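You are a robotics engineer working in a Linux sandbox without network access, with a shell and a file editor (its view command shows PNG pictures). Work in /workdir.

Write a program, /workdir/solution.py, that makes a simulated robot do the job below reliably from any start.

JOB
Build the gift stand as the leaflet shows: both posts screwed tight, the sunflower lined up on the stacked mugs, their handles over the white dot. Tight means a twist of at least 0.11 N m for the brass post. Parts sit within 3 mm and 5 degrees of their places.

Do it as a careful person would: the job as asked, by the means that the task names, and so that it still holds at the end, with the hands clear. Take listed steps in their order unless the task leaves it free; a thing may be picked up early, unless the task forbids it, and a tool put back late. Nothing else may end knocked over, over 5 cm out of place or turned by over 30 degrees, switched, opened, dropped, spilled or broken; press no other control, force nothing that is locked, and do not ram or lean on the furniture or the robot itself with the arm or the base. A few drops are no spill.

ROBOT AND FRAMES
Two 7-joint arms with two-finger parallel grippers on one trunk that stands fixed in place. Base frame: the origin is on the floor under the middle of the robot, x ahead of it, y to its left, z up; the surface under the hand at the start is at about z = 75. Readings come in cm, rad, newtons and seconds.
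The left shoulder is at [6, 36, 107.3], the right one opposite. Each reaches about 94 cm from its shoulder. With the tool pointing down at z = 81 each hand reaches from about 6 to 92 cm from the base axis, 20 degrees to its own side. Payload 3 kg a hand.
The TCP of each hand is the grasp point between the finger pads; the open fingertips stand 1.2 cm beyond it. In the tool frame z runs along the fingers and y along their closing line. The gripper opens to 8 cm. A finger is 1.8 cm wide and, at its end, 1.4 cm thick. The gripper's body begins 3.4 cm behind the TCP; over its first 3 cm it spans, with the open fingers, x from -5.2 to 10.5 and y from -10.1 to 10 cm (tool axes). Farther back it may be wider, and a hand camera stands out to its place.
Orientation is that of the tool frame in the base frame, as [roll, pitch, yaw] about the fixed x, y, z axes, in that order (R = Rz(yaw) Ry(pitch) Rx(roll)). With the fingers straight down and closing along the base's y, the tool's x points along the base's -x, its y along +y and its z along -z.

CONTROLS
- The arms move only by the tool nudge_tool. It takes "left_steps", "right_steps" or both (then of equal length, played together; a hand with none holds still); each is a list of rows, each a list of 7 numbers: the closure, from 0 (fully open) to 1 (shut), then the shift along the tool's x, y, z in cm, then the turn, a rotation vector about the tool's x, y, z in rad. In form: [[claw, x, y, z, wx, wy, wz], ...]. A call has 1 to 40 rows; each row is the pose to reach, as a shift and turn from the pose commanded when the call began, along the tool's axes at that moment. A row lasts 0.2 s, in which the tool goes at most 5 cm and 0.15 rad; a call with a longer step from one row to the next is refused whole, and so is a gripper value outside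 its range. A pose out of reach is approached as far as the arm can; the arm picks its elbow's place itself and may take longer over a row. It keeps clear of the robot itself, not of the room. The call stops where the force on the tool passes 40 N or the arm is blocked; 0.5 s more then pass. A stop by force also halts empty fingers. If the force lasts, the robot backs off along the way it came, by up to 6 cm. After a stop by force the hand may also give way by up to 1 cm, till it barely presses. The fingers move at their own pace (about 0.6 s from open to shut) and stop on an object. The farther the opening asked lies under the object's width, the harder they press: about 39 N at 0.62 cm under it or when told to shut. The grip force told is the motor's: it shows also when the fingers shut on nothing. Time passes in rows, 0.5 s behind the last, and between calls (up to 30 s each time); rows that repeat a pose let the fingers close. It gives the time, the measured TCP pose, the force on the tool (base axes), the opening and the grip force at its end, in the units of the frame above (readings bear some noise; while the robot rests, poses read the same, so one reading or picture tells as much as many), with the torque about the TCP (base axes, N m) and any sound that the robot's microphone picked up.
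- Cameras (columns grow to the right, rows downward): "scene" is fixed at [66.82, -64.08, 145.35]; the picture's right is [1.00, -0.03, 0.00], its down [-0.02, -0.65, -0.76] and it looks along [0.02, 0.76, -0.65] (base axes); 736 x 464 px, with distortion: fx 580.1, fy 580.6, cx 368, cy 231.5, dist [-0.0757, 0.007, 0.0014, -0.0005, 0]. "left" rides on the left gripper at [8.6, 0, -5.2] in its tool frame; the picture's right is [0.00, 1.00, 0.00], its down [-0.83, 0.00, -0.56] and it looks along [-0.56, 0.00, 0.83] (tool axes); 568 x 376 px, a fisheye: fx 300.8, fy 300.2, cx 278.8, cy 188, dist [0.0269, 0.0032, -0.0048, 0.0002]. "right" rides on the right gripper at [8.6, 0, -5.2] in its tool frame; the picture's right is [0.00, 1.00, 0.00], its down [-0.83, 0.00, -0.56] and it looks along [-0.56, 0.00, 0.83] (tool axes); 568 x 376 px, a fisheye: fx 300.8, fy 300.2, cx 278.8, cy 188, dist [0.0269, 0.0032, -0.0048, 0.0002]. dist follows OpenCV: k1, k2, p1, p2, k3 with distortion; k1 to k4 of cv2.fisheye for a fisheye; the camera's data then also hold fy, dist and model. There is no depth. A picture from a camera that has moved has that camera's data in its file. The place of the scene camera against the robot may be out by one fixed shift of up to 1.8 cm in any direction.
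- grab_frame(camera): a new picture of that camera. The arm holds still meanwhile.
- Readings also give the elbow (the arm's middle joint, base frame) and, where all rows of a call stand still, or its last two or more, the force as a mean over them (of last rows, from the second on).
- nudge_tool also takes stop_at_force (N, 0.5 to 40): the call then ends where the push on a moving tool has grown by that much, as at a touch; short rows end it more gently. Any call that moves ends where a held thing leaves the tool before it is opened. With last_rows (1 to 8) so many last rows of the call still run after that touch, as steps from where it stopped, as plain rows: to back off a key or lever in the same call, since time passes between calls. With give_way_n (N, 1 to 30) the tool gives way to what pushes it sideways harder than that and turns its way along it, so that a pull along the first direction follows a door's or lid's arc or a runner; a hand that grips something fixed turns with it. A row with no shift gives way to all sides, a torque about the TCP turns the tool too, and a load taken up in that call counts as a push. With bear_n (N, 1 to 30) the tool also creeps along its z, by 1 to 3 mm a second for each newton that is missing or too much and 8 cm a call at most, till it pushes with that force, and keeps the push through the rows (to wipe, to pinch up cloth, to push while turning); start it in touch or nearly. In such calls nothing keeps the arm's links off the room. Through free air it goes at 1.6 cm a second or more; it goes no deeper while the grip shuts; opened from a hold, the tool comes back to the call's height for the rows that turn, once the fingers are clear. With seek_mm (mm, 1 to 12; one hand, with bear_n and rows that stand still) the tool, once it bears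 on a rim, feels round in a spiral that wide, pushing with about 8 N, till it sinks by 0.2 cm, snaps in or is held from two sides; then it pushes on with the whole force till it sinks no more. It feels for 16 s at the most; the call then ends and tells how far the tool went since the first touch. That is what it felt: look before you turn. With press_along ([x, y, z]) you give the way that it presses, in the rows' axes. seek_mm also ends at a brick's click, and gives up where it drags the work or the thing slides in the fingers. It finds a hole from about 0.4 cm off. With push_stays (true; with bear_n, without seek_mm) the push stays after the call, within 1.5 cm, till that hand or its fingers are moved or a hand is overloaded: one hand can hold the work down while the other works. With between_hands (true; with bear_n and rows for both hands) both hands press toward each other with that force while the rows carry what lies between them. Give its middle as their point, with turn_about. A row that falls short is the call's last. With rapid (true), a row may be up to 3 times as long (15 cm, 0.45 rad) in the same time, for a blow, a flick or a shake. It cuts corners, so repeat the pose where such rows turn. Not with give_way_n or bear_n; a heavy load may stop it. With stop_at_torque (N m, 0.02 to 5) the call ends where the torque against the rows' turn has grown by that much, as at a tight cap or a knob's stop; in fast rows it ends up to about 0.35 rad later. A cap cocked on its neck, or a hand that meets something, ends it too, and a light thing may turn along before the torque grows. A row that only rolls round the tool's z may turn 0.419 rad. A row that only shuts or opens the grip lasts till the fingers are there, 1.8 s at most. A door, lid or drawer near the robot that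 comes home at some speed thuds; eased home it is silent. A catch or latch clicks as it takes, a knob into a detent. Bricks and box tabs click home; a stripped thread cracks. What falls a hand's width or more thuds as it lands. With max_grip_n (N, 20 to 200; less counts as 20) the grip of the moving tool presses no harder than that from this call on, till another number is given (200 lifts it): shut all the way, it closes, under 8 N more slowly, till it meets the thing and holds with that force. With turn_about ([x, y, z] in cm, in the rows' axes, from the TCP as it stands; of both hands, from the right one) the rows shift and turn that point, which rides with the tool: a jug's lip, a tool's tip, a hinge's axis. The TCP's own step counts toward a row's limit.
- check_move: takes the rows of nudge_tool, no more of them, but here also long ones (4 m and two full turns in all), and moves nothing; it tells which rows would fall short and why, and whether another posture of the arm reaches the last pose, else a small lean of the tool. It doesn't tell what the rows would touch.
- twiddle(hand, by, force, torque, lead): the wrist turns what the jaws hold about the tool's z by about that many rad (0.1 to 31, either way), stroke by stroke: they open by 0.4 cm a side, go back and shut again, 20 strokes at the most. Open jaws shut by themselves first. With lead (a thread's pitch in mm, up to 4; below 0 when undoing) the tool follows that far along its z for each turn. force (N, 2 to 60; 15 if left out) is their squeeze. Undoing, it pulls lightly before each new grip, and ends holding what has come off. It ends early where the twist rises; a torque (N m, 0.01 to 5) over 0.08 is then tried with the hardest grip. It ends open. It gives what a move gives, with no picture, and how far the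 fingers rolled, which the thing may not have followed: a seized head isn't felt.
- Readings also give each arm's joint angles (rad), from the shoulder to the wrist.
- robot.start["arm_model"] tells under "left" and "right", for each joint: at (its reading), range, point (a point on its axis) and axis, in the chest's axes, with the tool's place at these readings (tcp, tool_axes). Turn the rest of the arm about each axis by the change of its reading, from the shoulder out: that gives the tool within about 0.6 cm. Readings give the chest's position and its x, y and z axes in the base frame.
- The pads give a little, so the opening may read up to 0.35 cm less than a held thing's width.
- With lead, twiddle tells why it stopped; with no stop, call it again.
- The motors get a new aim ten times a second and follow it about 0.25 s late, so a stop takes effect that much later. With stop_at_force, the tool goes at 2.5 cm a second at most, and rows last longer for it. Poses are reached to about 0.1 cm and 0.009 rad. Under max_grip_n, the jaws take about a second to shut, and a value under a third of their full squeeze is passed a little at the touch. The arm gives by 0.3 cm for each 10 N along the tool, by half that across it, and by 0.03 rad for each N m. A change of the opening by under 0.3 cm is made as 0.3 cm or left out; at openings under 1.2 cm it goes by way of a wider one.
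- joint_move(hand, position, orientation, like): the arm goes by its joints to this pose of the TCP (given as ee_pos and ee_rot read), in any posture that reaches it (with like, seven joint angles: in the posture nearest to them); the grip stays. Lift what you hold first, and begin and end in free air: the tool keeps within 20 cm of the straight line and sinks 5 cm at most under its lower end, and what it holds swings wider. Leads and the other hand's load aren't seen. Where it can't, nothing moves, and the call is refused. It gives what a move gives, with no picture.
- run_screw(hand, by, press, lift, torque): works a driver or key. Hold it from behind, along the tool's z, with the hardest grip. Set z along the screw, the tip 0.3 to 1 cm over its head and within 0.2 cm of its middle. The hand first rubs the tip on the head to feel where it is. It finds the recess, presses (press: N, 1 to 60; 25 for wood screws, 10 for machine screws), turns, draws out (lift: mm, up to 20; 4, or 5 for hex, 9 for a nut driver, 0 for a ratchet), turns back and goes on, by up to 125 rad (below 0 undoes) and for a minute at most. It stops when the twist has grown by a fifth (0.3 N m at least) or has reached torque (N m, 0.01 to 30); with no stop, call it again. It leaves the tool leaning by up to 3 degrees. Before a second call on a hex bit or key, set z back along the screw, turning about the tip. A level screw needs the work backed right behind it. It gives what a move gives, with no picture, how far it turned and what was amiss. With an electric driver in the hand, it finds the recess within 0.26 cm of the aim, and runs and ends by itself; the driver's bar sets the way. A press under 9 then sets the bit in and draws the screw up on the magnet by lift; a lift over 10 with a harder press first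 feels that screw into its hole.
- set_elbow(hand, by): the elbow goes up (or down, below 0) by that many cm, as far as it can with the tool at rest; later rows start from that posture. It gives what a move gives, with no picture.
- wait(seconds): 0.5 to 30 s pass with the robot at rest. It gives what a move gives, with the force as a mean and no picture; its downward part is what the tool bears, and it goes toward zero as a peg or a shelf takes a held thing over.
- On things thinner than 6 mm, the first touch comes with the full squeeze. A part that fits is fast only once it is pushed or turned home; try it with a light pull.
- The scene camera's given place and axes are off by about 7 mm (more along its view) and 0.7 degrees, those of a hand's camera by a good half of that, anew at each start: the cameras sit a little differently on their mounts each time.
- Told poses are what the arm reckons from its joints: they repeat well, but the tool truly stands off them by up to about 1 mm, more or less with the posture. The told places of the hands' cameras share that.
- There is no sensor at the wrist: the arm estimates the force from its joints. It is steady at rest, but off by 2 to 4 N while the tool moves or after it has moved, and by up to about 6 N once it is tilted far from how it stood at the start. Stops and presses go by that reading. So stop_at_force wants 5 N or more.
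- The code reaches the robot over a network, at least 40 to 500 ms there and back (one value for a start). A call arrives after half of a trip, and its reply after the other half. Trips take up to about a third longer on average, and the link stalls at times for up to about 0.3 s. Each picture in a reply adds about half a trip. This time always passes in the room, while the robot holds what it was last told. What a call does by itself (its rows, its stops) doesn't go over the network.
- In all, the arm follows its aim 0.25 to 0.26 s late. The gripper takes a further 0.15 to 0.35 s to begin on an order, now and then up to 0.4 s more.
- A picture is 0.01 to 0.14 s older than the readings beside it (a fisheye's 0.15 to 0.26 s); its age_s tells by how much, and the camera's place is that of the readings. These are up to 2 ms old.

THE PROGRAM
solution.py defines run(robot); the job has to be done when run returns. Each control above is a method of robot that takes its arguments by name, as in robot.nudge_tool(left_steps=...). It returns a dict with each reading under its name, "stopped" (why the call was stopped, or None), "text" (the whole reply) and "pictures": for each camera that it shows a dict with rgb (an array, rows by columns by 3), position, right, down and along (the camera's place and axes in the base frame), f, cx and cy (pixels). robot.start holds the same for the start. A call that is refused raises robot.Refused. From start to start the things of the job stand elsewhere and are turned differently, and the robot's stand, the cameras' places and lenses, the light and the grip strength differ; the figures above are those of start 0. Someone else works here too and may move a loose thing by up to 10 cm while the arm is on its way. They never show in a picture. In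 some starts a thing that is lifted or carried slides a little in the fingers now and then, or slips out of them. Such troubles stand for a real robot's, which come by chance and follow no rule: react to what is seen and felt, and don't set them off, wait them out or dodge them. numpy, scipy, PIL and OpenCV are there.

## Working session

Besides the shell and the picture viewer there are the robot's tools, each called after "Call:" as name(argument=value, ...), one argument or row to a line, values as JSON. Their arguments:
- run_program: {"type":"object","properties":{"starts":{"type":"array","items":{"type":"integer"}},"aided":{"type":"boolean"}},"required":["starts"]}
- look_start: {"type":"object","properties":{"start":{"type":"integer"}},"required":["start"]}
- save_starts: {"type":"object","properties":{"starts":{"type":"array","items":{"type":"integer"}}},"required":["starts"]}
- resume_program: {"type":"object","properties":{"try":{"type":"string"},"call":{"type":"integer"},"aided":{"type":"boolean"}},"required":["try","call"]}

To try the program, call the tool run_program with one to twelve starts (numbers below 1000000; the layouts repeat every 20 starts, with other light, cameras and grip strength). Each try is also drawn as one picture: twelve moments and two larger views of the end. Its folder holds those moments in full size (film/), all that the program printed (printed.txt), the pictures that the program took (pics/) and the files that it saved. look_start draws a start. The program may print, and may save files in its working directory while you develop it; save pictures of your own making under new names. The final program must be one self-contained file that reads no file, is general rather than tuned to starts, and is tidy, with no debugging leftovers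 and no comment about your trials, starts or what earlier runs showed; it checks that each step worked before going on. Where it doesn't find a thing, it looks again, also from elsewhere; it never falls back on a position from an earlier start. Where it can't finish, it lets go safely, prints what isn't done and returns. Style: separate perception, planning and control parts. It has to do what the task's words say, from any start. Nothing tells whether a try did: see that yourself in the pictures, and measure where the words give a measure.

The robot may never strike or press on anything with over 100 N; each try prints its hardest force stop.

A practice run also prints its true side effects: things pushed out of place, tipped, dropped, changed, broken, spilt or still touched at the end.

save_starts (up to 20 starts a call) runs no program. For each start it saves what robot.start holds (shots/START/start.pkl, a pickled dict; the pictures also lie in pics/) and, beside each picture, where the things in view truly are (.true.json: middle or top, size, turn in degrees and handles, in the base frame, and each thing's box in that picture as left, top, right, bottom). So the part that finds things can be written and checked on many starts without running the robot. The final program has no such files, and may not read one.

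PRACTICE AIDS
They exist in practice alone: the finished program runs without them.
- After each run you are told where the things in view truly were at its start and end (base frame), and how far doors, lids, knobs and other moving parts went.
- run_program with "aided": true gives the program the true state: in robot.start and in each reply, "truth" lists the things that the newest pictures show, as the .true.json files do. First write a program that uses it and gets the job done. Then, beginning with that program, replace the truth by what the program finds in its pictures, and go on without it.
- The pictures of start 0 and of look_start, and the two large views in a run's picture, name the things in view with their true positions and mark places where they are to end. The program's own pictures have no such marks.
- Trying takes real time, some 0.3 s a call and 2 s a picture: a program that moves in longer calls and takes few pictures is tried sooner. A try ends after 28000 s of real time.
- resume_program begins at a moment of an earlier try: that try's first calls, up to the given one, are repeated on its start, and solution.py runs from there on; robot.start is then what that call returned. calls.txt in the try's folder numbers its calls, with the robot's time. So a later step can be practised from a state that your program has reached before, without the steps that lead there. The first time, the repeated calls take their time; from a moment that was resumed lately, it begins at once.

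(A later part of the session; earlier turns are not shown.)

```bash
cd /workdir && ls && wc -l src/*.py dev/*.py && cat src/a_geometry.py src/b_shapes.py src/c_kit.py src/c_robot.py
```

```text
dev
pics
py
runs
shots
solution.py
src
start0
v
   106 src/a_geometry.py
   208 src/b_shapes.py
    81 src/c_kit.py
    27 src/c_robot.py
   248 src/d_vision.py
   238 src/e_scene.py
   138 src/f_arm.py
   346 src/g_plan.py
   193 src/h_control.py
   329 src/i_job.py
    55 dev/base.py
    14 dev/calv.py
    35 dev/cam.py
    41 dev/data.py
    51 dev/dry.py
    22 dev/e1.py
    19 dev/e2.py
     8 dev/ed.py
    50 dev/evalp.py
    40 dev/fake.py
    16 dev/hand.py
    63 dev/hand0.py
    48 dev/hand1.py
    88 dev/hooks.py
    27 dev/kin.py
    12 dev/lay.py
    36 dev/lib.py
    11 dev/mk.py
    11 dev/mont.py
    38 dev/pfit.py
    17 dev/putv.py
    25 dev/rep.py
    14 dev/scal.py
     6 dev/see.py
     7 dev/show.py
    29 dev/shp.py
    10 dev/surv.py
    11 dev/top.py
    20 dev/vw.py
    19 dev/why.py
  2757 total
"""Builds the gift stand: posts, stacked mugs, coasters, bar and spoons, in the leaflet's order.

Lengths are in cm and angles in rad. A pose is a 4 x 4 matrix in the robot's base frame.
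"""
import itertools
from dataclasses import dataclass, field, replace
from functools import lru_cache

import cv2
import numpy as np
from scipy.spatial.transform import Rotation

# ======================================================================================
# Geometry
# ======================================================================================

X, Y, Z = np.eye(3)
DEG = np.pi / 180
TOOL_DOWN = np.diag([-1.0, 1.0, -1.0])


def unit(v):
    v = np.asarray(v, float)
    return v / np.maximum(np.linalg.norm(v, axis=-1, keepdims=True), 1e-12)


def dot(a, b):
    return np.sum(a * b, axis=-1)


def wrap(angle, period=2 * np.pi):
    return (angle + period / 2) % period - period / 2


def rot(rotvec):
    return cv2.Rodrigues(np.asarray(rotvec, float))[0]


def rotvec_of(matrix):
    return Rotation.from_matrix(matrix[:3, :3]).as_rotvec()


def pose(position=(0, 0, 0), rotation=None):
    out = np.eye(4)
    out[:3, 3] = position
    if rotation is not None:
        out[:3, :3] = rotation
    return out


def upright(position, yaw=0.0):
    return pose(position, rot(Z * yaw))


def inverse(frame):
    return pose(-frame[:3, :3].T @ frame[:3, 3], frame[:3, :3].T)


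def apply(frame, points):
    return np.asarray(points, float) @ frame[:3, :3].T + frame[:3, 3]


def shifted(frame, shift):
    return pose(frame[:3, 3] + shift, frame[:3, :3])


def turned(frame, rotvec, centre):
    turn = rot(rotvec)
    return pose(centre + turn @ (frame[:3, 3] - centre), turn @ frame[:3, :3])


def yaw_of(frame):
    return np.arctan2(frame[1, 0] - frame[0, 1], frame[0, 0] + frame[1, 1])


def tilt_of(frame):
    return np.arccos(np.clip(frame[2, 2], -1, 1))


def gap(a, b):
    """Distance and angle between two poses."""
    return np.linalg.norm(a[:3, 3] - b[:3, 3]), np.linalg.norm(rotvec_of(inverse(a) @ b))


def between(start, end, share):
    step = inverse(start) @ end
    return start @ pose(share * step[:3, 3], rot(share * rotvec_of(step)))


def swing(start, end):
    """The shortest rotation, as a rotation vector, that takes one direction to another."""
    axis = np.cross(start, end)
    return unit(axis) * np.arctan2(np.linalg.norm(axis), np.dot(start, end))


def best_first(scored):
    return sorted(scored, key=lambda entry: -entry[0])


def heading(azimuth):
    return np.array([np.cos(azimuth), np.sin(azimuth), 0.0])


def tool_axes(azimuth, pitch, camera_up=True):
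    """Fingers closing level and pitched from straight down toward the azimuth."""
    return rot(Z * azimuth) @ rot(-Y * pitch) @ TOOL_DOWN @ rot(Z * np.pi * camera_up)


# ======================================================================================
# Shapes: solids for clearance and sight lines, outlines for finding things in pictures
# ======================================================================================

@dataclass
class Solid:
    """A box between two corners, or the cylinder along z that fits into that box."""
    low: tuple
    high: tuple
    round: bool = False

    def __post_init__(self):
        self.centre = (np.array(self.high) + self.low) / 2
        self.half = np.abs(np.array(self.high) - self.low) / 2

    def corners(self):
        angles = np.arange(16) * np.pi / 8
        around = np.c_[np.cos(angles), np.sin(angles)] if self.round else itertools.product((-1, 1), repeat=2)
        return self.centre + self.half * [(*xy, z) for xy in around for z in (-1, 1)]

    def surface(self, spacing=0.6):
        """Points on the top and the sides."""
        ticks = [np.linspace(-h, h, int(2 * h / spacing) + 2) for h in self.half]
        points = np.stack(np.meshgrid(*ticks, indexing="ij"), -1).reshape(-1, 3)
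        extent = np.abs(points[:, :2] / self.half[:2]).max(1)
        if self.round:
            points[:, :2] = unit(points[:, :2]) * (extent * self.half[0])[:, None]
        return points[(extent > 0.999) | (points[:, 2] > 0.999 * self.half[2])] + self.centre

    def hides(self, eye, points, slack):
        """Whether the solid lies on the sight line to each point, more than slack before it."""
        start, rays = eye - self.centre, points - eye
        rays = np.where(np.abs(rays) < 1e-9, 1e-9, rays)
        ends = np.sort([(-self.half - start) / rays, (self.half - start) / rays], axis=0)
        enter, leave = ends[0].max(1), ends[1].min(1)
        if self.round:
            square = (rays[:, :2] ** 2).sum(1)
            middle = -rays[:, :2] @ start[:2] / square
            chord = middle ** 2 - (start[:2] @ start[:2] - self.half[0] ** 2) / square
            reach = np.sign(chord) * np.sqrt(np.abs(chord))
            enter, leave = np.maximum(enter, middle - reach), np.minimum(leave, middle + reach)
        length = np.linalg.norm(rays, axis=1)
        return (enter < leave) & (enter * length > 1.5) & (enter * length < length - slack)


def block(size_x, size_y, bottom, top, at=(0, 0)):
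    return Solid((at[0] - size_x / 2, at[1] - size_y / 2, bottom),
                 (at[0] + size_x / 2, at[1] + size_y / 2, top))


def rod(diameter, bottom, top, at=(0, 0)):
    box = block(diameter, diameter, bottom, top, at)
    return Solid(box.low, box.high, round=True)


# An outline is a table with a row for each point of a contour. The contour runs along the tangent,
# at the radius from the centre, on the side that outward names (on the other one if flip is -1).
# The colour grows by about contrast from outside to inside; zero stands for any change.
# A row with a face shows only from the side to which that face points.
OUTLINE = np.dtype([("centre", float, 3), ("tangent", float, 3), ("outward", float, 3),
                    ("contrast", float, 3), ("face", float, 3), ("radius", float), ("flip", float)])
ANY, LIGHTER, MORE_BLUE = np.zeros(3), unit([1, 1, 1]), np.array([0.0, 0.0, 1.0])


def contour(centre, tangent, outward, contrast=ANY, face=0, radius=0.0):
    rows = np.zeros(len(centre), OUTLINE)
    for name, value in zip(OUTLINE.names, (centre, unit(tangent), outward, contrast, face, radius, 1)):
        rows[name] = value
    return rows


def along(start, end, spacing):
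    start, end = np.array(start, float), np.array(end, float)
    length = np.linalg.norm(end - start)
    steps = np.linspace(0.15, length - 0.15, max(2, round(length / spacing)))
    return start + steps[:, None] * unit(end - start)


def line(start, end, outward, spacing=0.4, **look):
    return contour(along(start, end, spacing), np.subtract(end, start), outward, **look)


def sides_of(a, b):
    return (a, b), (-a, b), (b, a), (-b, a)


def rectangle(centre, a, b, spacing=0.4, **look):
    """The edges of the rectangle that reaches by the vectors a and b from its centre."""
    return np.concatenate([line(centre + out - run, centre + out + run, unit(out), spacing, **look)
                           for out, run in sides_of(a, b)])


def box_edges(box, spacing=0.8, **look):
    """The edges of a box's top, and those of its bottom where they show."""
    top, bottom = box.centre + box.half * Z, box.centre - box.half * Z
    a, b = box.half * X, box.half * Y
    return np.concatenate([rectangle(top, a, b, spacing, **look), *(
        line(bottom + out - run, bottom + out + run, unit(out) - Z, 2 * spacing, face=unit(out))
        for out, run in sides_of(a, b))])


def oval(centre, a, b, count, span=np.pi, **look):
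    """An ellipse with the half axes a and b, or its arc within span of a."""
    angles = ((np.arange(count) + 0.5) / count * 2 - 1)[:, None] * span
    spokes = np.cos(angles) * a + np.sin(angles) * b
    return contour(centre + spokes, np.cos(angles) * b - np.sin(angles) * a, unit(spokes), **look)


def circle(centre, diameter, count, **look):
    return oval(centre, X * diameter / 2, Y * diameter / 2, count, **look)


def tube(rows):
    """The two sides of a round rod that runs along a contour."""
    rows = np.repeat(rows, 2)
    rows["flip"][::2], rows["outward"] = -1, 0
    return rows


def moved(rows, frame):
    rows = rows.copy()
    rows["centre"] = apply(frame, rows["centre"])
    for name in ("tangent", "outward", "face"):
        rows[name] = rows[name] @ frame[:3, :3].T
    return rows


def flanks(diameter, bottom, top, spacing=0.4, **look):
    return tube(line(bottom * Z, top * Z, 0, spacing, radius=diameter / 2, **look))


class Shape:
    def __init__(self, solids, *outlines):
        self.solids = solids
        self.outline = np.concatenate(outlines or [np.zeros(0, OUTLINE)])
        self.surface = np.concatenate([solid.surface() for solid in solids])
        self.corners = np.concatenate([solid.corners() for solid in solids])
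        self.centre, self.half = (self.corners.min(0) + self.corners.max(0)) / 2, np.ptp(self.corners, axis=0) / 2
        self.table = [np.float32([getattr(solid, name) for solid in solids]).T[..., None]
                      for name in ("centre", "half", "round")]
        self.radius = np.linalg.norm(self.surface - self.centre, axis=1).max()

    def distance(self, points):
        """How far each point lies outside the solids."""
        centres, halves, rounds = self.table
        x, y, z = np.abs(points.T.astype(np.float32)[:, None] - centres)
        x, y, z = np.where(rounds, np.hypot(x, y), x) - halves[0], np.where(rounds, -99, y) - halves[1], z - halves[2]
        outside = np.sqrt(np.maximum(x, 0) ** 2 + np.maximum(y, 0) ** 2 + np.maximum(z, 0) ** 2)
        return (outside + np.minimum(np.maximum(np.maximum(x, y), z), 0)).min(0)


@dataclass(eq=False)
class Thing:
    """A named shape in a pose. With a carrier, such as a hand or the base, it rides along with that."""
    name: str
    shape: Shape
    local: np.ndarray
    carrier: object = None

    @property
    def frame(self):
        return self.carrier.frame @ self.local if self.carrier else self.local

    @frame.setter
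    def frame(self, frame):
        self.local = inverse(self.carrier.frame) @ frame if self.carrier else frame

    def ride(self, carrier):
        frame, self.carrier = self.frame, carrier
        self.frame = frame

    @property
    def position(self):
        return self.frame[:3, 3]

    @property
    def centre(self):
        return apply(self.frame, self.shape.centre)

    def at(self, frame):
        return Thing(self.name, self.shape, frame)

    def surface(self):
        return apply(self.frame, self.shape.surface)

    def hides(self, eye, points, slack=0.25):
        back = inverse(self.frame)
        eye, points = apply(back, eye), apply(back, points)
        if np.all(np.linalg.norm(np.cross(unit(points - eye), self.shape.centre - eye), axis=1) > self.shape.radius):
            return np.zeros(len(points), bool)
        return np.any([solid.hides(eye, points, slack) for solid in self.shape.solids], axis=0)


def surface_of(things):
    return np.concatenate([thing.surface() for thing in things] or [np.zeros((0, 3))])


def separation(thing, points, most=2.0):
    """How far a thing is from the nearest of some points, up to most; below 0 if one lies inside it."""
    corners = apply(thing.frame, thing.shape.corners)
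    for axis in (2, 0, 1):
        values = points[:, axis]
        points = points[(values > corners[:, axis].min() - most) & (values < corners[:, axis].max() + most)]
    if not len(points):
        return most
    return min(most, float(thing.shape.distance(apply(inverse(thing.frame), points)).min()))


# ======================================================================================
# The kit: the shapes of its parts, each standing on z = 0 of its own frame
# ======================================================================================

STUDS = [(3.6, 5.0), (3.6, -5.0)]
RECESS = (-1.4, 0.0)
SLOTS = [(-1.6, y) for y in (7.6, -7.6, 10.6, -10.6)]
BASE_HEIGHT, RECESS_DEPTH, SLOT_DEPTH, MUG_PITCH = 2.0, 0.5, 1.2, 4.5
BASE = Shape(
    [block(11.6, 26, -BASE_HEIGHT, 0), *(rod(0.55, 0, 1.2, stud) for stud in STUDS)],
    rectangle((0, 0, 0), 5.8 * X, 13 * Y, 0.8),
    circle((-1.4, -4.3, 0.04), 1.2, 24, contrast=LIGHTER),
    *(rectangle((*slot, 0), 3.56 * X, 0.3 * Y, contrast=-LIGHTER) for slot in SLOTS))

POST = Shape(
    [rod(1.55, 0, 3), rod(0.92, 3, 16.3), rod(2.1, 16.3, 19.1), rod(0.66, 19.1, 20.6)],
    flanks(1.55, 0, 2.9, 0.2, contrast=-MORE_BLUE),
    flanks(0.92, 3.3, 15.9, 0.6, contrast=-MORE_BLUE),
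    flanks(2.1, 16.5, 19.1, 0.25, contrast=-MORE_BLUE),
    flanks(0.66, 19.1, 20.2, 0.25, contrast=-MORE_BLUE),
    circle((0, 0, 0), 1.55, 16, contrast=-MORE_BLUE),
    circle((0, 0, 19.1), 2.1, 20))

HANDLE = Shape(
    [rod(5.5, 0, 5), block(1.8, 0.6, 1.1, 4.5, (3.6, 0))],
    tube(oval((2.75, 0, 2.83), 1.52 * X, 1.4 * Z, 14, 1.25, radius=0.3)))
MUG = Shape(
    HANDLE.solids,
    tube(circle((0, 0, 5), 5.09, 36, radius=0.22, contrast=LIGHTER)),
    HANDLE.outline,
    flanks(5.5, 0.6, 4.5),
    *(line((2.66, y, 0.6), (2.66, y, 4.5), unit([-0.2, y, 0]), face=unit([2.66, y, 0])) for y in (0.72, -0.72)))

COASTER = Shape(
    [block(7, 0.5, 0, 7)],
    *(oval(3.5 * Z + 0.25 * face, 1.25 * X, 1.25 * Z, 24, contrast=-LIGHTER, face=face) for face in (Y, -Y)),
    *(line(3.5 * Z + out - run + depth * face, 3.5 * Z + out + run + depth * face, outward, **look)
      for face in (Y, -Y) for out, run in sides_of(3.5 * X, 3.5 * Z) for depth, outward, look in (
          (0.15, face, dict(contrast=-MORE_BLUE, face=unit(out))), (0.25, unit(out), dict(face=-unit(out))))))

SPOON = Shape(
    [rod(0.5, 0, 7.3), rod(1.25, 7.3, 7.7), block(1.7, 0.3, 7.7, 9.6), block(1.1, 0.2, 9.6, 10.4)],
    flanks(0.53, 0.2, 7.2),
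    circle((0, 0, 7.55), 0.87, 20, radius=0.18, contrast=MORE_BLUE),
    oval((0, 0, 8.9), 1.5 * Z, 0.86 * X, 24, 2.6, radius=0.1))

PIN_HOLES, SPOON_HOLES = (5.0, -5.0), (8.0, -8.0, 10.7, -10.7)
BAR = Shape(
    [block(2.4, 24.4, 0, 1.2)],
    box_edges(block(2.4, 24.4, 0, 1.2), contrast=LIGHTER),
    *(circle((0, y, 1.2), 0.75, 12, contrast=-LIGHTER) for y in PIN_HOLES + SPOON_HOLES))


def boxes(*solids):
    return Shape(solids, *(box_edges(solid) for solid in solids))


BAR_REST = boxes(block(5, 1, 0, 1.2, (0, 6)), block(5, 1, 0, 1.2, (0, -6)), block(1, 11, 0, 0.4, (2, 0)))
POST_RACK = boxes(block(11.6, 5, 0, 4))
SPOON_RACK = boxes(block(13, 3, 0, 4.5))
COASTER_RACK = boxes(block(9, 13.2, 0, 1.6))
LEAFLET = Shape([block(0.4, 42, 0, 29.7, (0.2, 0))], rectangle(14.85 * Z, 21 * Y, 14.85 * Z, 1.5, contrast=LIGHTER))
LEAFLET_LEAN = 25 * DEG

# Each rack with the name and the shape of what it holds, and the places of those parts in it.
RACKS = {
    "post rack": (POST_RACK, "post", POST, [(x, 0, 0.4) for x in (-3.4, 3.4)]),
    "spoon rack": (SPOON_RACK, "spoon", SPOON, [(x, 0, 0.4) for x in (-4.95, -1.65, 1.65, 4.95)]),
    "coaster rack": (COASTER_RACK, "coaster", COASTER, [(0, y, 0.4) for y in (-4.95, -1.65, 1.65, 4.95)])}
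MUG_HUES = {"green mug": 122, "teal mug": 178, "blue mug": 217, "orange mug": 23}

# The leaflet's steps: parts that are alike, and their places in the base's frame.
STEPS = [
    (["post 1", "post 2"], [pose((*stud, 0)) for stud in STUDS]),
    *(([name], [upright((*RECESS, level * MUG_PITCH - RECESS_DEPTH), -np.pi / 2)])
      for level, name in enumerate(MUG_HUES)),
    ([f"coaster {n}" for n in (1, 2, 3, 4)], [pose((*slot, -SLOT_DEPTH)) for slot in SLOTS]),
    (["bar"], [pose((3.6, 0, 19.1))]),
    ([f"spoon {n}" for n in (1, 2, 3, 4)], [pose((3.6, y, 13.0)) for y in SPOON_HOLES])]


# ======================================================================================
# The robot's shape
# ======================================================================================

FULL_OPENING, FINGER_TIP = 8.0, 1.2
CAMERA = pose((8.64, 0, -5.22), rot(-Y * 34.2 * DEG) @ rot(Z * np.pi / 2))
FINGER = [(1.45, -0.5, FINGER_TIP), (1.75, -1.1, -0.5), (2.1, -1.8, -1.1), (2.5, -3.5, -1.8)]
HAND_BODY = [Solid((-1.7, -10.2, -5), (1.7, 10.2, -3.4)), Solid((-2.5, -10.2, -7.5), (2.5, 10.2, -5)),
             Solid((-3.1, -10.3, -12.6), (3.1, 10.3, -7.5)), Solid((-5.3, -1.7, -9.4), (-2, 1.7, -4.7)),
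             Solid((7.4, -1.3, -8.4), (11, 1.3, -5)), Solid((3, -0.6, -10), (8, 0.6, -7)), rod(9, -25, -12.6)]

# The edges of the open fingers' pads, as the hand's own camera sees them.
PADS = Shape(
    [block(0.1, 0.1, -20, -19)],
    *(edge for side in (4.9, -4.9) for edge in (
        line((0.875, side, -0.5), (0.875, side, 0.91), side * Y, 0.17, contrast=-LIGHTER),
        line((0.875, side, -0.5), (-0.875, side, -0.5), side * Y, 0.2, contrast=-LIGHTER),
        line((0.875, 0.84 * side, 0.91), (0.875, side, 0.91), X + Z, 0.15),
        line((-1.04, 0.84 * side, -0.5), (-1.04, side, -0.5), -X - Z, 0.2))))


@lru_cache
def hand_shape(opening):
    return Shape([Solid((-0.9, side * opening / 2, back), (0.9, side * (opening / 2 + thickness), front))
                  for side in (1, -1) for thickness, back, front in FINGER] + HAND_BODY)
```

```bash
cd /workdir && cat src/d_vision.py
```

```text
# ======================================================================================
# Perception: cameras, and fitting outlines to the edges in their pictures
# ======================================================================================

@dataclass(eq=False)
class Offset:
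    """A small correction to a camera's told pose, in the camera's own axes."""
    frame: np.ndarray = field(default_factory=pose)


class View:
    """A picture, with the camera that took it and the things that may hide others in it.

    A hand's camera is placed by the pose of its tool, which is steadier than the place told with the picture.
    """

    def __init__(self, picture, tool, mount, arms, things):
        self.picture, self.tool = picture, tool
        self.lens = [picture[key] for key in ("model", "f", "fy", "cx", "cy", "dist")]
        axes = Rotation.from_matrix(np.transpose([picture["right"], picture["down"], picture["along"]]))
        self.told = pose(picture["position"], axes.as_matrix()) if tool is None else tool @ CAMERA
        self.mount, self.offset, self.arms, self.things, self.grains = mount, Offset(), arms, things, {}
        self.image = cv2.GaussianBlur(np.asarray(picture["rgb"], np.float32) / 255, (0, 0), 0.6)

    @property
    def frame(self):
        return self.told @ self.mount.frame @ self.offset.frame

    @property
    def eye(self):
        return self.frame[:3, 3]

    def project(self, points):
        model, fx, fy, cx, cy, k = self.lens
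        x, y, z = np.moveaxis(apply(inverse(self.frame), points), -1, 0)
        if model == "fisheye":
            radius = np.hypot(x, y) + 1e-9
            angle = np.minimum(np.arctan2(radius, z), 1.5)
            scale = angle * np.polyval([*k[3::-1], 1], angle ** 2) / radius
            u, v = x * scale, y * scale
        else:
            x, y = (np.clip(side / np.maximum(z, 1e-3), -1.5, 1.5) for side in (x, y))
            square = x * x + y * y
            scale = np.polyval([k[4], k[1], k[0], 1], square)
            u = x * scale + 2 * k[2] * x * y + k[3] * (square + 2 * x * x)
            v = y * scale + 2 * k[3] * x * y + k[2] * (square + 2 * y * y)
        return np.stack([fx * u + cx, fy * v + cy], -1)

    def inside(self, pixels, margin=3):
        size = np.array(self.image.shape[1::-1])
        return np.all((pixels > margin) & (pixels < size - 1 - margin), axis=-1)

    def sees(self, points, name=None):
        seen = self.inside(self.project(points))
        for thing in (*self.arms, *self.things.values()):
            if thing.name != name and seen.any():
                seen &= ~thing.hides(self.eye, points)
        return seen

    def sample(self, pixels, image=None):
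        return cv2.remap(self.image if image is None else image, pixels.astype(np.float32), None,
                         cv2.INTER_LINEAR, borderMode=cv2.BORDER_REPLICATE)


@dataclass
class Trace:
    """The visible contour points of a thing in a view. The normals are a pixel long, or longer at close range."""
    points: np.ndarray
    pixels: np.ndarray
    normals: np.ndarray
    contrast: np.ndarray
    rows: np.ndarray


def trace(view, thing):
    rows = moved(thing.shape.outline, thing.frame)
    sight, tangents = unit(rows["centre"] - view.eye), rows["tangent"]
    across = np.cross(tangents, sight)
    facing = np.sum(unit(across) * rows["outward"], 1)
    sides = unit(across) * (np.where(facing < 0, -1, 1) * rows["flip"])[:, None]
    points = rows["centre"] + sides * rows["radius"][:, None]
    seen = (np.linalg.norm(across, axis=1) > 0.08) & view.sees(points + 0.08 * sides, thing.name)
    seen &= ~thing.hides(view.eye, points + 0.05 * sides)
    seen &= (np.abs(facing) > 0.15) | ~rows["outward"].any(1)
    seen &= (np.sum(rows["face"] * sight, 1) < -0.15) | ~rows["face"].any(1)
    points, tangents, sides = points[seen], tangents[seen], sides[seen]
    pixels = view.project(points)
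    normals = unit(view.project(points + 0.01 * tangents) - pixels) @ [[0, 1], [-1, 0]]
    normals *= np.sign(np.sum(normals * (view.project(points + 0.01 * sides) - pixels), 1))[:, None]
    normals *= np.maximum(1, SHAPE_ERROR * view.lens[1] / np.linalg.norm(points - view.eye, axis=1))[:, None]
    return Trace(points, pixels, normals, rows["contrast"][seen], np.flatnonzero(seen))


def strength(change, contrast):
    """How well a change of colour per pixel, from outside to inside, suits the contrast."""
    return np.where(contrast.any(-1), np.sum(change * contrast, -1), np.linalg.norm(change, axis=-1))


def nearest_edges(view, traced, reach):
    """For each contour point: how many normals outward its edge lies, and how clear that is (0 to 1)."""
    steps = np.arange(-reach - 1.0, reach + 1.01, 0.5)
    colours = view.sample(traced.pixels[:, None] + steps[:, None] * traced.normals[:, None])
    slope = strength(colours[:, :-2] - colours[:, 2:], traced.contrast[:, None])
    before, here, after = slope[:, :-2], slope[:, 1:-1], slope[:, 2:]
    peaks = (here >= before) & (here > after) & (here > FAINTEST_EDGE)
    best = np.argmax(peaks * here * np.exp(-(steps[2:-2] / reach) ** 2), axis=1)
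    before, here, after, found = (a[np.arange(len(best)), best] for a in (before, here, after, peaks))
    shift = 0.25 * (after - before) / np.maximum(2 * here - before - after, 1e-6)
    return (steps[2:-2][best] + shift) * found, found * np.minimum(here / CLEAR_EDGE, 1)


FAINTEST_EDGE, CLEAR_EDGE = 0.012, 0.04
EDGE_NOISE, SHAPE_ERROR = 1.0, 0.055


def twist(values):
    return pose(values[:3], rot(values[3:]))


def leverage(pull, points, frame):
    """How the points' image distances change as they move with a frame, in that frame's axes."""
    turn = frame[:3, :3]
    return np.hstack([pull @ turn, np.cross(points - frame[:3, 3], pull) @ turn])


def fit(pairs, freedoms, reaches=(4, 3, 2, 2, 2)):
    """Moves things and camera offsets until the outlines of the (view, thing) pairs meet their edges.

    freedoms gives, for each thing or offset that may move, the twists by which it is uncertain.
    """
    starts = {item: item.frame.copy() for item in freedoms}
    slots = {item: slice(6 * i, 6 * i + 6) for i, item in enumerate(freedoms)}
    values = np.zeros(6 * len(freedoms))
    for reach in reaches:
        normal, drift = np.eye(len(values)), -values
        for view, thing in pairs:
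            traced = trace(view, thing)
            if not len(traced.points):
                continue
            misses, clarity = nearest_edges(view, traced, reach)
            shifts = view.project(traced.points[:, None] + 0.01 * np.eye(3)) - traced.pixels[:, None]
            pull = dot(shifts, traced.normals[:, None]) / (0.01 * dot(traced.normals, traced.normals))[:, None]
            rows = np.zeros((len(pull), len(values)))
            for item, sign in ((thing, 1), (thing.carrier, 1), (view.mount, -1), (view.offset, -1)):
                if item in slots:
                    frame = item.frame if sign > 0 else view.frame
                    rows[:, slots[item]] = sign * leverage(pull, traced.points, frame) @ freedoms[item]
            weights = clarity / (1 + (misses / (0.15 * reach ** 1.7)) ** 2) / EDGE_NOISE ** 2
            normal += rows.T @ (rows * weights[:, None])
            drift += rows.T @ (weights * misses)
        values += np.linalg.solve(normal, drift)
        for item, start in starts.items():
            item.frame = start @ twist(freedoms[item] @ values[slots[item]])


def freedom(shifts, turns, about=None):
    """Uncertainties along and about the axes of a pose, which is given in the item's own frame."""
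    about = pose() if about is None else about
    axes = about[:3, :3]
    return np.block([[axes * shifts, np.cross(about[:3, 3], axes.T).T * turns], [0 * axes, axes * turns]])


def on_level(frame, shift=0.5, turn=0.1, tilt=0.0):
    """The freedom of a thing that rests on a level surface."""
    return freedom((shift, shift, 0.01), (tilt, tilt, turn), pose(rotation=frame[:3, :3].T))


def hits(views, thing, reach=2):
    """For each visible point of a thing's outline: how surely it lies on an edge."""
    found = [np.zeros(0)]
    for view in views:
        traced = trace(view, thing)
        if len(traced.points):
            misses, clarity = nearest_edges(view, traced, reach)
            found.append(clarity * (np.abs(misses) < 0.45 * reach))
    return np.concatenate(found)


def support(views, thing):
    """The share of a thing's visible outline that lies on an edge."""
    found = hits(views, thing)
    return found.sum() / max(len(found), 20)


def grain(view, blur):
    """The picture without the lens's distortion: which way its edges run (as doubled angles), and its extent."""
    if blur not in view.grains:
        across, down = np.meshgrid(*(np.arange(-half, half + 1) / view.lens[1] for half in FLAT_HALF))
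        pixels = view.project(apply(view.frame, np.stack([across, down, np.ones_like(down)], -1)))
        flat = view.sample(pixels)
        gx, gy = (cv2.Sobel(flat, -1, *order) / 8 for order in ((1, 0), (0, 1)))
        doubled = np.stack([np.sum(gy * gy - gx * gx, -1), np.sum(-2 * gx * gy, -1)], -1)
        doubled /= np.linalg.norm(doubled, axis=-1, keepdims=True) + (CLEAR_EDGE / 2) ** 2
        inside = view.inside(pixels)[..., None].astype(np.float32)
        doubled = np.tanh(cv2.GaussianBlur(doubled * inside, (0, 0), blur) * (1 + 0.3 * blur))
        view.grains[blur] = np.dstack([doubled, inside])
    return view.grains[blur]


FLAT_HALF = (470, 300)


def agreement(views, shape, frames, shifts, step):
    """For each frame moved by each shift: how well the pictures' edges run along the shape's outline."""
    outline = shape.outline[::(len(shape.outline) // (40 if len(shifts) > 1000 else 100)) | 1]
    scores, witnesses = np.zeros((2, len(frames), len(shifts)))
    for view in views:
        focal, back = np.float32(view.lens[1]), inverse(view.frame)
        range_ = np.linalg.norm(frames[0][:3, 3] + shifts.mean(0) - view.eye)
        edges = grain(view, max(1, round(0.6 * step * float(focal) / range_)))
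        moves = (shifts @ back[:3, :3].T).T.astype(np.float32)[:, :, None]
        for score, witness, frame in zip(scores, witnesses, frames):
            rows = moved(outline, back @ frame)
            centre, tangent, face = (rows[name].T.astype(np.float32) for name in ("centre", "tangent", "face"))
            x, y, z = moves + centre[:, None]
            dx, dy = tangent[0] * z - x * tangent[2], tangent[1] * z - y * tangent[2]
            length = np.hypot(dx, dy) + 1e-6
            dx, dy, scale = dx / length, dy / length, focal / np.maximum(z, 0.1)
            side = (rows["radius"] * rows["flip"]).astype(np.float32)
            found = cv2.remap(edges, (x - side * dy) * scale + FLAT_HALF[0], (y + side * dx) * scale + FLAT_HALF[1],
                              cv2.INTER_LINEAR)
            shown = x * face[0] + y * face[1] + z * face[2] <= 0
            score += np.mean(shown * (found[..., 0] * (dx * dx - dy * dy) + found[..., 1] * 2 * dx * dy), 1)
            witness += found[..., 2].mean(1)
    return scores / np.sqrt(witnesses + 0.5)


def lattice(reach, step, a=X, b=Y):
    """Shifts along two directions, as far as the reach (one number, or one for each direction)."""
    u, v = np.meshgrid(*(np.arange(-(far // step), far // step + 1) * step for far in np.broadcast_to(reach, 2)))
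    return u.reshape(-1, 1) * a + v.reshape(-1, 1) * b


def spins(frame, span, step, axis=Z, centre=None):
    centre = frame[:3, 3] if centre is None else centre
    return [turned(frame, axis * angle, centre) for angle in np.arange(-(span // step), span // step + 1) * step]


def guesses(views, shape, frames, shifts, step):
    """Yields poses that lie apart, as (agreement, pose), the best agreeing first."""
    scores = agreement(views, shape, frames, shifts, step)
    best = scores.max(0)
    while best.max() > -np.inf:
        index = np.argmax(best)
        yield best[index], shifted(frames[np.argmax(scores[:, index])], shifts[index])
        best[np.linalg.norm(shifts - shifts[index], axis=1) < 1.6 * step] = -np.inf
```

```bash
cd /workdir && cat src/e_scene.py
```

```text
# ======================================================================================
# Perception: finding the kit
# ======================================================================================

TABLE_GUESS = np.array([76.0, 0.0, 75.0])
TABLE_REACH = (24, 42)
MOUNT_FREEDOM = freedom((0.4, 0.4, 0.8), 0.01)
SCENE_FREEDOM = freedom(1.0, 0.012)
POSE_FREEDOM = freedom(0.06, 0.001)


def sweep(views, shape, frame, reach, span, step):
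    """Guesses for a thing that rests within a reach and a turn of a pose."""
    frames = spins(frame, span, min(0.25, (step + step ** 2) / shape.radius))
    return guesses(views, shape, frames, lattice(reach, step), step)


def settle(views, thing, tilt=0.0):
    fit([(view, thing) for view in views], {thing: on_level(thing.frame, tilt=tilt)})
    return support(views, thing)


def candidates(views, thing, reach, span=np.pi, count=6):
    """Where the pictures may show a thing around its resting pose, as (support, thing), the best first."""
    others = surface_of(other for other in views[0].things.values() if other.name != thing.name)

    def free(frame, reach, span, step):
        return (guess for guess in sweep(views, thing.shape, frame, reach, span, step)
                if separation(thing.at(guess[1]), others, 0) > -0.75)

    pool = list(itertools.islice(free(thing.frame, reach, span, 0.8), 10 * count))
    for nearby, keep in ((1.3, 3 * count), (3.5, count)):
        finer = [next(free(frame, nearby, min(span, 1.5 / thing.shape.radius), 0.25), (-1, frame))
                 for _, frame in pool]
        pool = []
        for guess in best_first(finer):
            if len(pool) < keep and all(gap(guess[1], frame)[0] > 1 for _, frame in pool):
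                pool.append(guess)
    found = [thing.at(frame) for _, frame in pool]
    return best_first([(settle(views, other), other) for other in found])


def hue_of(views, mug):
    """The hue of a mug's inner wall, in degrees."""
    wall = apply(mug.frame, circle((0, 0, 4.0), 4.6, 24)["centre"])
    colours = []
    for view in views:
        seen = view.sees(wall, mug.name) & (np.sum((apply(mug.frame, 4 * Z) - wall) * (view.eye - wall), 1) > 0)
        colours += list(view.sample(view.project(wall)[None])[0][seen])
    return cv2.cvtColor(np.float32([[np.median(colours or [ANY], axis=0)]]), cv2.COLOR_RGB2HSV)[0, 0, 0]


def find_handle(views, mug):
    """Turns a mug about its axis if its handle shows better elsewhere; one that should show and doesn't counts less."""
    def evidence(frame):
        return np.sum(hits(views, Thing(mug.name, HANDLE, frame), 3) - 0.55)

    frames = spins(mug.frame, np.pi, 0.05, mug.frame[:3, 2])
    mug.frame = max(frames, key=lambda frame: evidence(frame) + 2 * (gap(frame, mug.frame)[1] < 0.01))


def find_base(views):
    return candidates(views, Thing("base", BASE, upright(TABLE_GUESS + BASE_HEIGHT * Z)), TABLE_REACH)[0][1]


def calibrate(views, base):
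    """Fits the hand cameras' mounts and the base to the base's and the finger pads' edges; tells whether they fit."""
    mounts = {view.mount: MOUNT_FREEDOM for view in views}
    pads = [(View(view.picture, view.tool, view.mount, [], {}), Thing("pads", PADS, view.tool)) for view in views]
    base.frame = next(sweep(views, BASE, base.frame, 4, 0.1, 0.6))[1]
    pairs = [(view, base) for view in views]
    fit(pairs, {**mounts, base: on_level(base.frame)}, (14, 14, 12, 10, 8, 6, 5, 4, 3))
    loose = {**mounts, base: freedom(1, (0.001, 0.001, 0.05)), **{view.offset: POSE_FREEDOM for view in views}}
    fit(pairs, loose, (3, 2, 2))
    for view in views:
        view.offset.frame = pose()
    fit(pairs + pads, loose, (8, 6, 5, 4, 3, 2, 2, 2))
    if support(views, base) > 0.6:
        return True
    for item in (*mounts, *(view.offset for view in views)):
        item.frame = pose()
    return False


def assembly(base, things):
    """One shape for things that keep their places about the base."""
    return Shape(BASE.solids, *(moved(thing.shape.outline, inverse(base.frame) @ thing.frame) for thing in things))


def calibrate_fixed(view):
    """Fits the fixed camera's mount to the things that the hands' cameras have found."""
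    base, things = view.things["base"], view.things.values()
    seen = next(sweep([view], assembly(base, things), base.frame, 6, 0.02, 0.3))[1][:3, 3]
    shift, sight = base.position - seen, unit(seen - view.eye)
    view.mount.frame = pose((shift - sight * np.dot(shift, sight)) @ view.told[:3, :3])
    fit([(view, thing) for thing in things], {view.mount: SCENE_FREEDOM}, (6, 5, 4, 4, 3, 3, 2, 2))


def track_stand(views, base):
    """Refits the base with what is on it as the first view sees it, and brings the other views in line.

    Gives the share of the stand's visible outline that the first view bears out.
    """
    stand = [base, *(thing for thing in views[0].things.values() if thing.carrier is base)]

    def refit(frame):
        base.frame = frame
        loose = {base: freedom((0.3, 0.3, 0.05), (0.0005, 0.0005, 0.02)),
                 **{view.offset: freedom(0.15, 0.001) for view in views[1:]}}
        fit([(view, thing) for view in views for thing in stand], loose, (8, 6, 4, 3, 2, 2))
        base.frame = upright(base.position, yaw_of(base.frame))
        found = np.concatenate([hits(views[:1], thing) for thing in stand])
        return (found.sum() + 10) / (len(found) + 20), base.frame

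    score, frame = refit(base.frame)
    if score < 0.4:
        elsewhere = itertools.islice(sweep(views, assembly(base, stand), frame, 11, 0.6, 0.5), 3)
        other = best_first([refit(guess) for _, guess in elsewhere])[0]
        score, frame = other if other[0] > 0.6 else refit(frame)
    base.frame = frame
    return score


def find_rack(views, things, name, middle):
    """Adds a rack, and those of its missing parts that show in it."""
    shape, kind, part_shape, places = RACKS[name]
    if name not in things:
        filled = Shape(shape.solids, shape.outline, *(moved(part_shape.outline[::3], pose(at)) for at in places))
        score, rack = candidates(views, Thing(name, filled, middle), TABLE_REACH, np.pi / 2)[0]
        if score < 0.4:
            return
        things[name] = Thing(name, shape, rack.frame)
    missing = [part for part in (f"{kind} {n + 1}" for n in range(len(places))) if part not in things]
    frames = [things[name].frame @ pose(at) for at in places]
    frames = [frame for frame in frames
              if all(gap(frame, other.frame)[0] > 1 for other in things.values() if other.shape is part_shape)]
    if missing:
        parts = [Thing(f"place {n}", part_shape, frame) for n, frame in enumerate(frames)]
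        things.update({part.name: part for part in parts})
        scores = [settle(views, part, 0.03) for part in parts]
        for part in parts:
            del things[part.name]
        shown = [part for score, part in zip(scores, parts) if score > max(0.3, sorted(scores)[-len(missing)] - 1e-6)]
        things.update({part: Thing(part, part_shape, found.frame) for part, found in zip(missing, shown)})


def mugs_near(views, mug, reach):
    """The mugs that show around a resting pose, as (support, mug) named by their hues, the best first."""
    found = []
    for score, other in candidates(views, mug, reach, 0):
        if score > 0.3:
            find_handle(views, other)
        score, hue = settle(views, other), hue_of(views, other)
        other.name = min(MUG_HUES, key=lambda name: abs(wrap(hue - MUG_HUES[name], 360)))
        found.append((score, other))
    return best_first(found)


def bars_near(views, frame, table, reach):
    """Where the bar may lie around a pose, on the table or on its rest, as (support, bar), the best first."""
    frames = [shifted(frame, (table + height - frame[2, 3]) * Z) for height in (0, 1.2)]
    return best_first([found for at in frames for found in candidates(views, Thing("bar", BAR, at), reach, np.pi / 2)])


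def find_kit(views, things):
    """Adds what the views show of the kit and is not yet among the things; the base must be there."""
    base = things["base"]
    table = base.position[2] - BASE_HEIGHT
    middle = upright([*TABLE_GUESS[:2], table])
    for name in RACKS:
        find_rack(views, things, name, middle)
    if not all(name in things for name in MUG_HUES):
        for score, mug in mugs_near(views, Thing("mug", MUG, middle), TABLE_REACH):
            if score > 0.5:
                things.setdefault(mug.name, mug)
    if "bar" not in things:
        score, bar = bars_near(views, middle, table, TABLE_REACH)[0]
        if score > 0.7:
            things["bar"] = bar
    if "rest" not in things:
        score, rest = candidates(views, Thing("rest", BAR_REST, middle), TABLE_REACH)[0]
        if score > 0.8:
            things["rest"] = rest
        elif "bar" in things and things["bar"].position[2] > table + 0.6:
            things["rest"] = Thing("rest", Shape([block(6, 16, -1.2, 0)]), things["bar"].frame)
    if "leaflet" not in things:
        behind = pose(base.position + [18, 0, -BASE_HEIGHT], rot(Y * LEAFLET_LEAN))
        score, leaflet = candidates(views, Thing("leaflet", LEAFLET, behind), (10, 20), 0.35)[0]
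        if score > 0.5:
            things["leaflet"] = leaflet


def track_resting(views, part, reach=1.5):
    """Refits a part that stands near where it is thought to be; gives its support."""
    span = 0.2 * (part.shape is BAR)
    rivals = [part, *(part.at(frame) for _, frame in
                      itertools.islice(sweep(views, part.shape, part.frame, reach, span, 0.15), 3))]
    tilt = 0.0 if part.shape in (MUG, BAR) else 0.03
    score, best = best_first([(settle(views, rival, tilt) + 0.03 * (rival is part), rival) for rival in rivals])[0]
    part.frame = best.frame
    if part.shape is MUG:
        find_handle(views, part)
        score = settle(views, part)
    return score


def track_held(views, part):
    """Refits a part in the fingers of the hand that took the first view, where it may have slid; gives its support."""
    tool = views[0].tool

    def refit(frame, shift, turn):
        rival = part.at(frame)
        loose = freedom((shift, 0.08, shift), (0.015, turn, 0.015), inverse(frame) @ tool)
        fit([(view, rival) for view in views], {rival: loose}, (6, 4, 3, 2, 2, 2))
        return support(views, rival), rival

    frames = spins(part.frame, 0.5, 0.25 / part.shape.radius, tool[:3, 1], tool[:3, 3])
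    slid = guesses(views, part.shape, frames, lattice(1.6, 0.15, tool[:3, 0], tool[:3, 2]), 0.15)
    still = refit(part.frame, 0.08, 0.01)
    other = best_first([refit(frame, 0.3, 0.05) for _, frame in itertools.islice(slid, 4)])[0]
    score, best = other if other[0] > still[0] + 0.1 else still
    part.frame = best.frame
    return score


def track_released(views, part, expected):
    """Refits a part that was let go, and has stayed or settled into an expected pose; gives its support."""
    rivals = [part.at(expected), part.at(part.frame)]
    for rival in rivals:
        fit([(view, rival) for view in views], {rival: freedom(0.15, (0.02, 0.02, 0.05))}, (6, 4, 3, 2, 2))
    score, best = best_first([(support(views, rival) + 0.03 * (rival is rivals[0]), rival) for rival in rivals])[0]
    part.frame = best.frame
    if part.shape is MUG:
        find_handle(views, part)
        settle(views, part)
    return score
```

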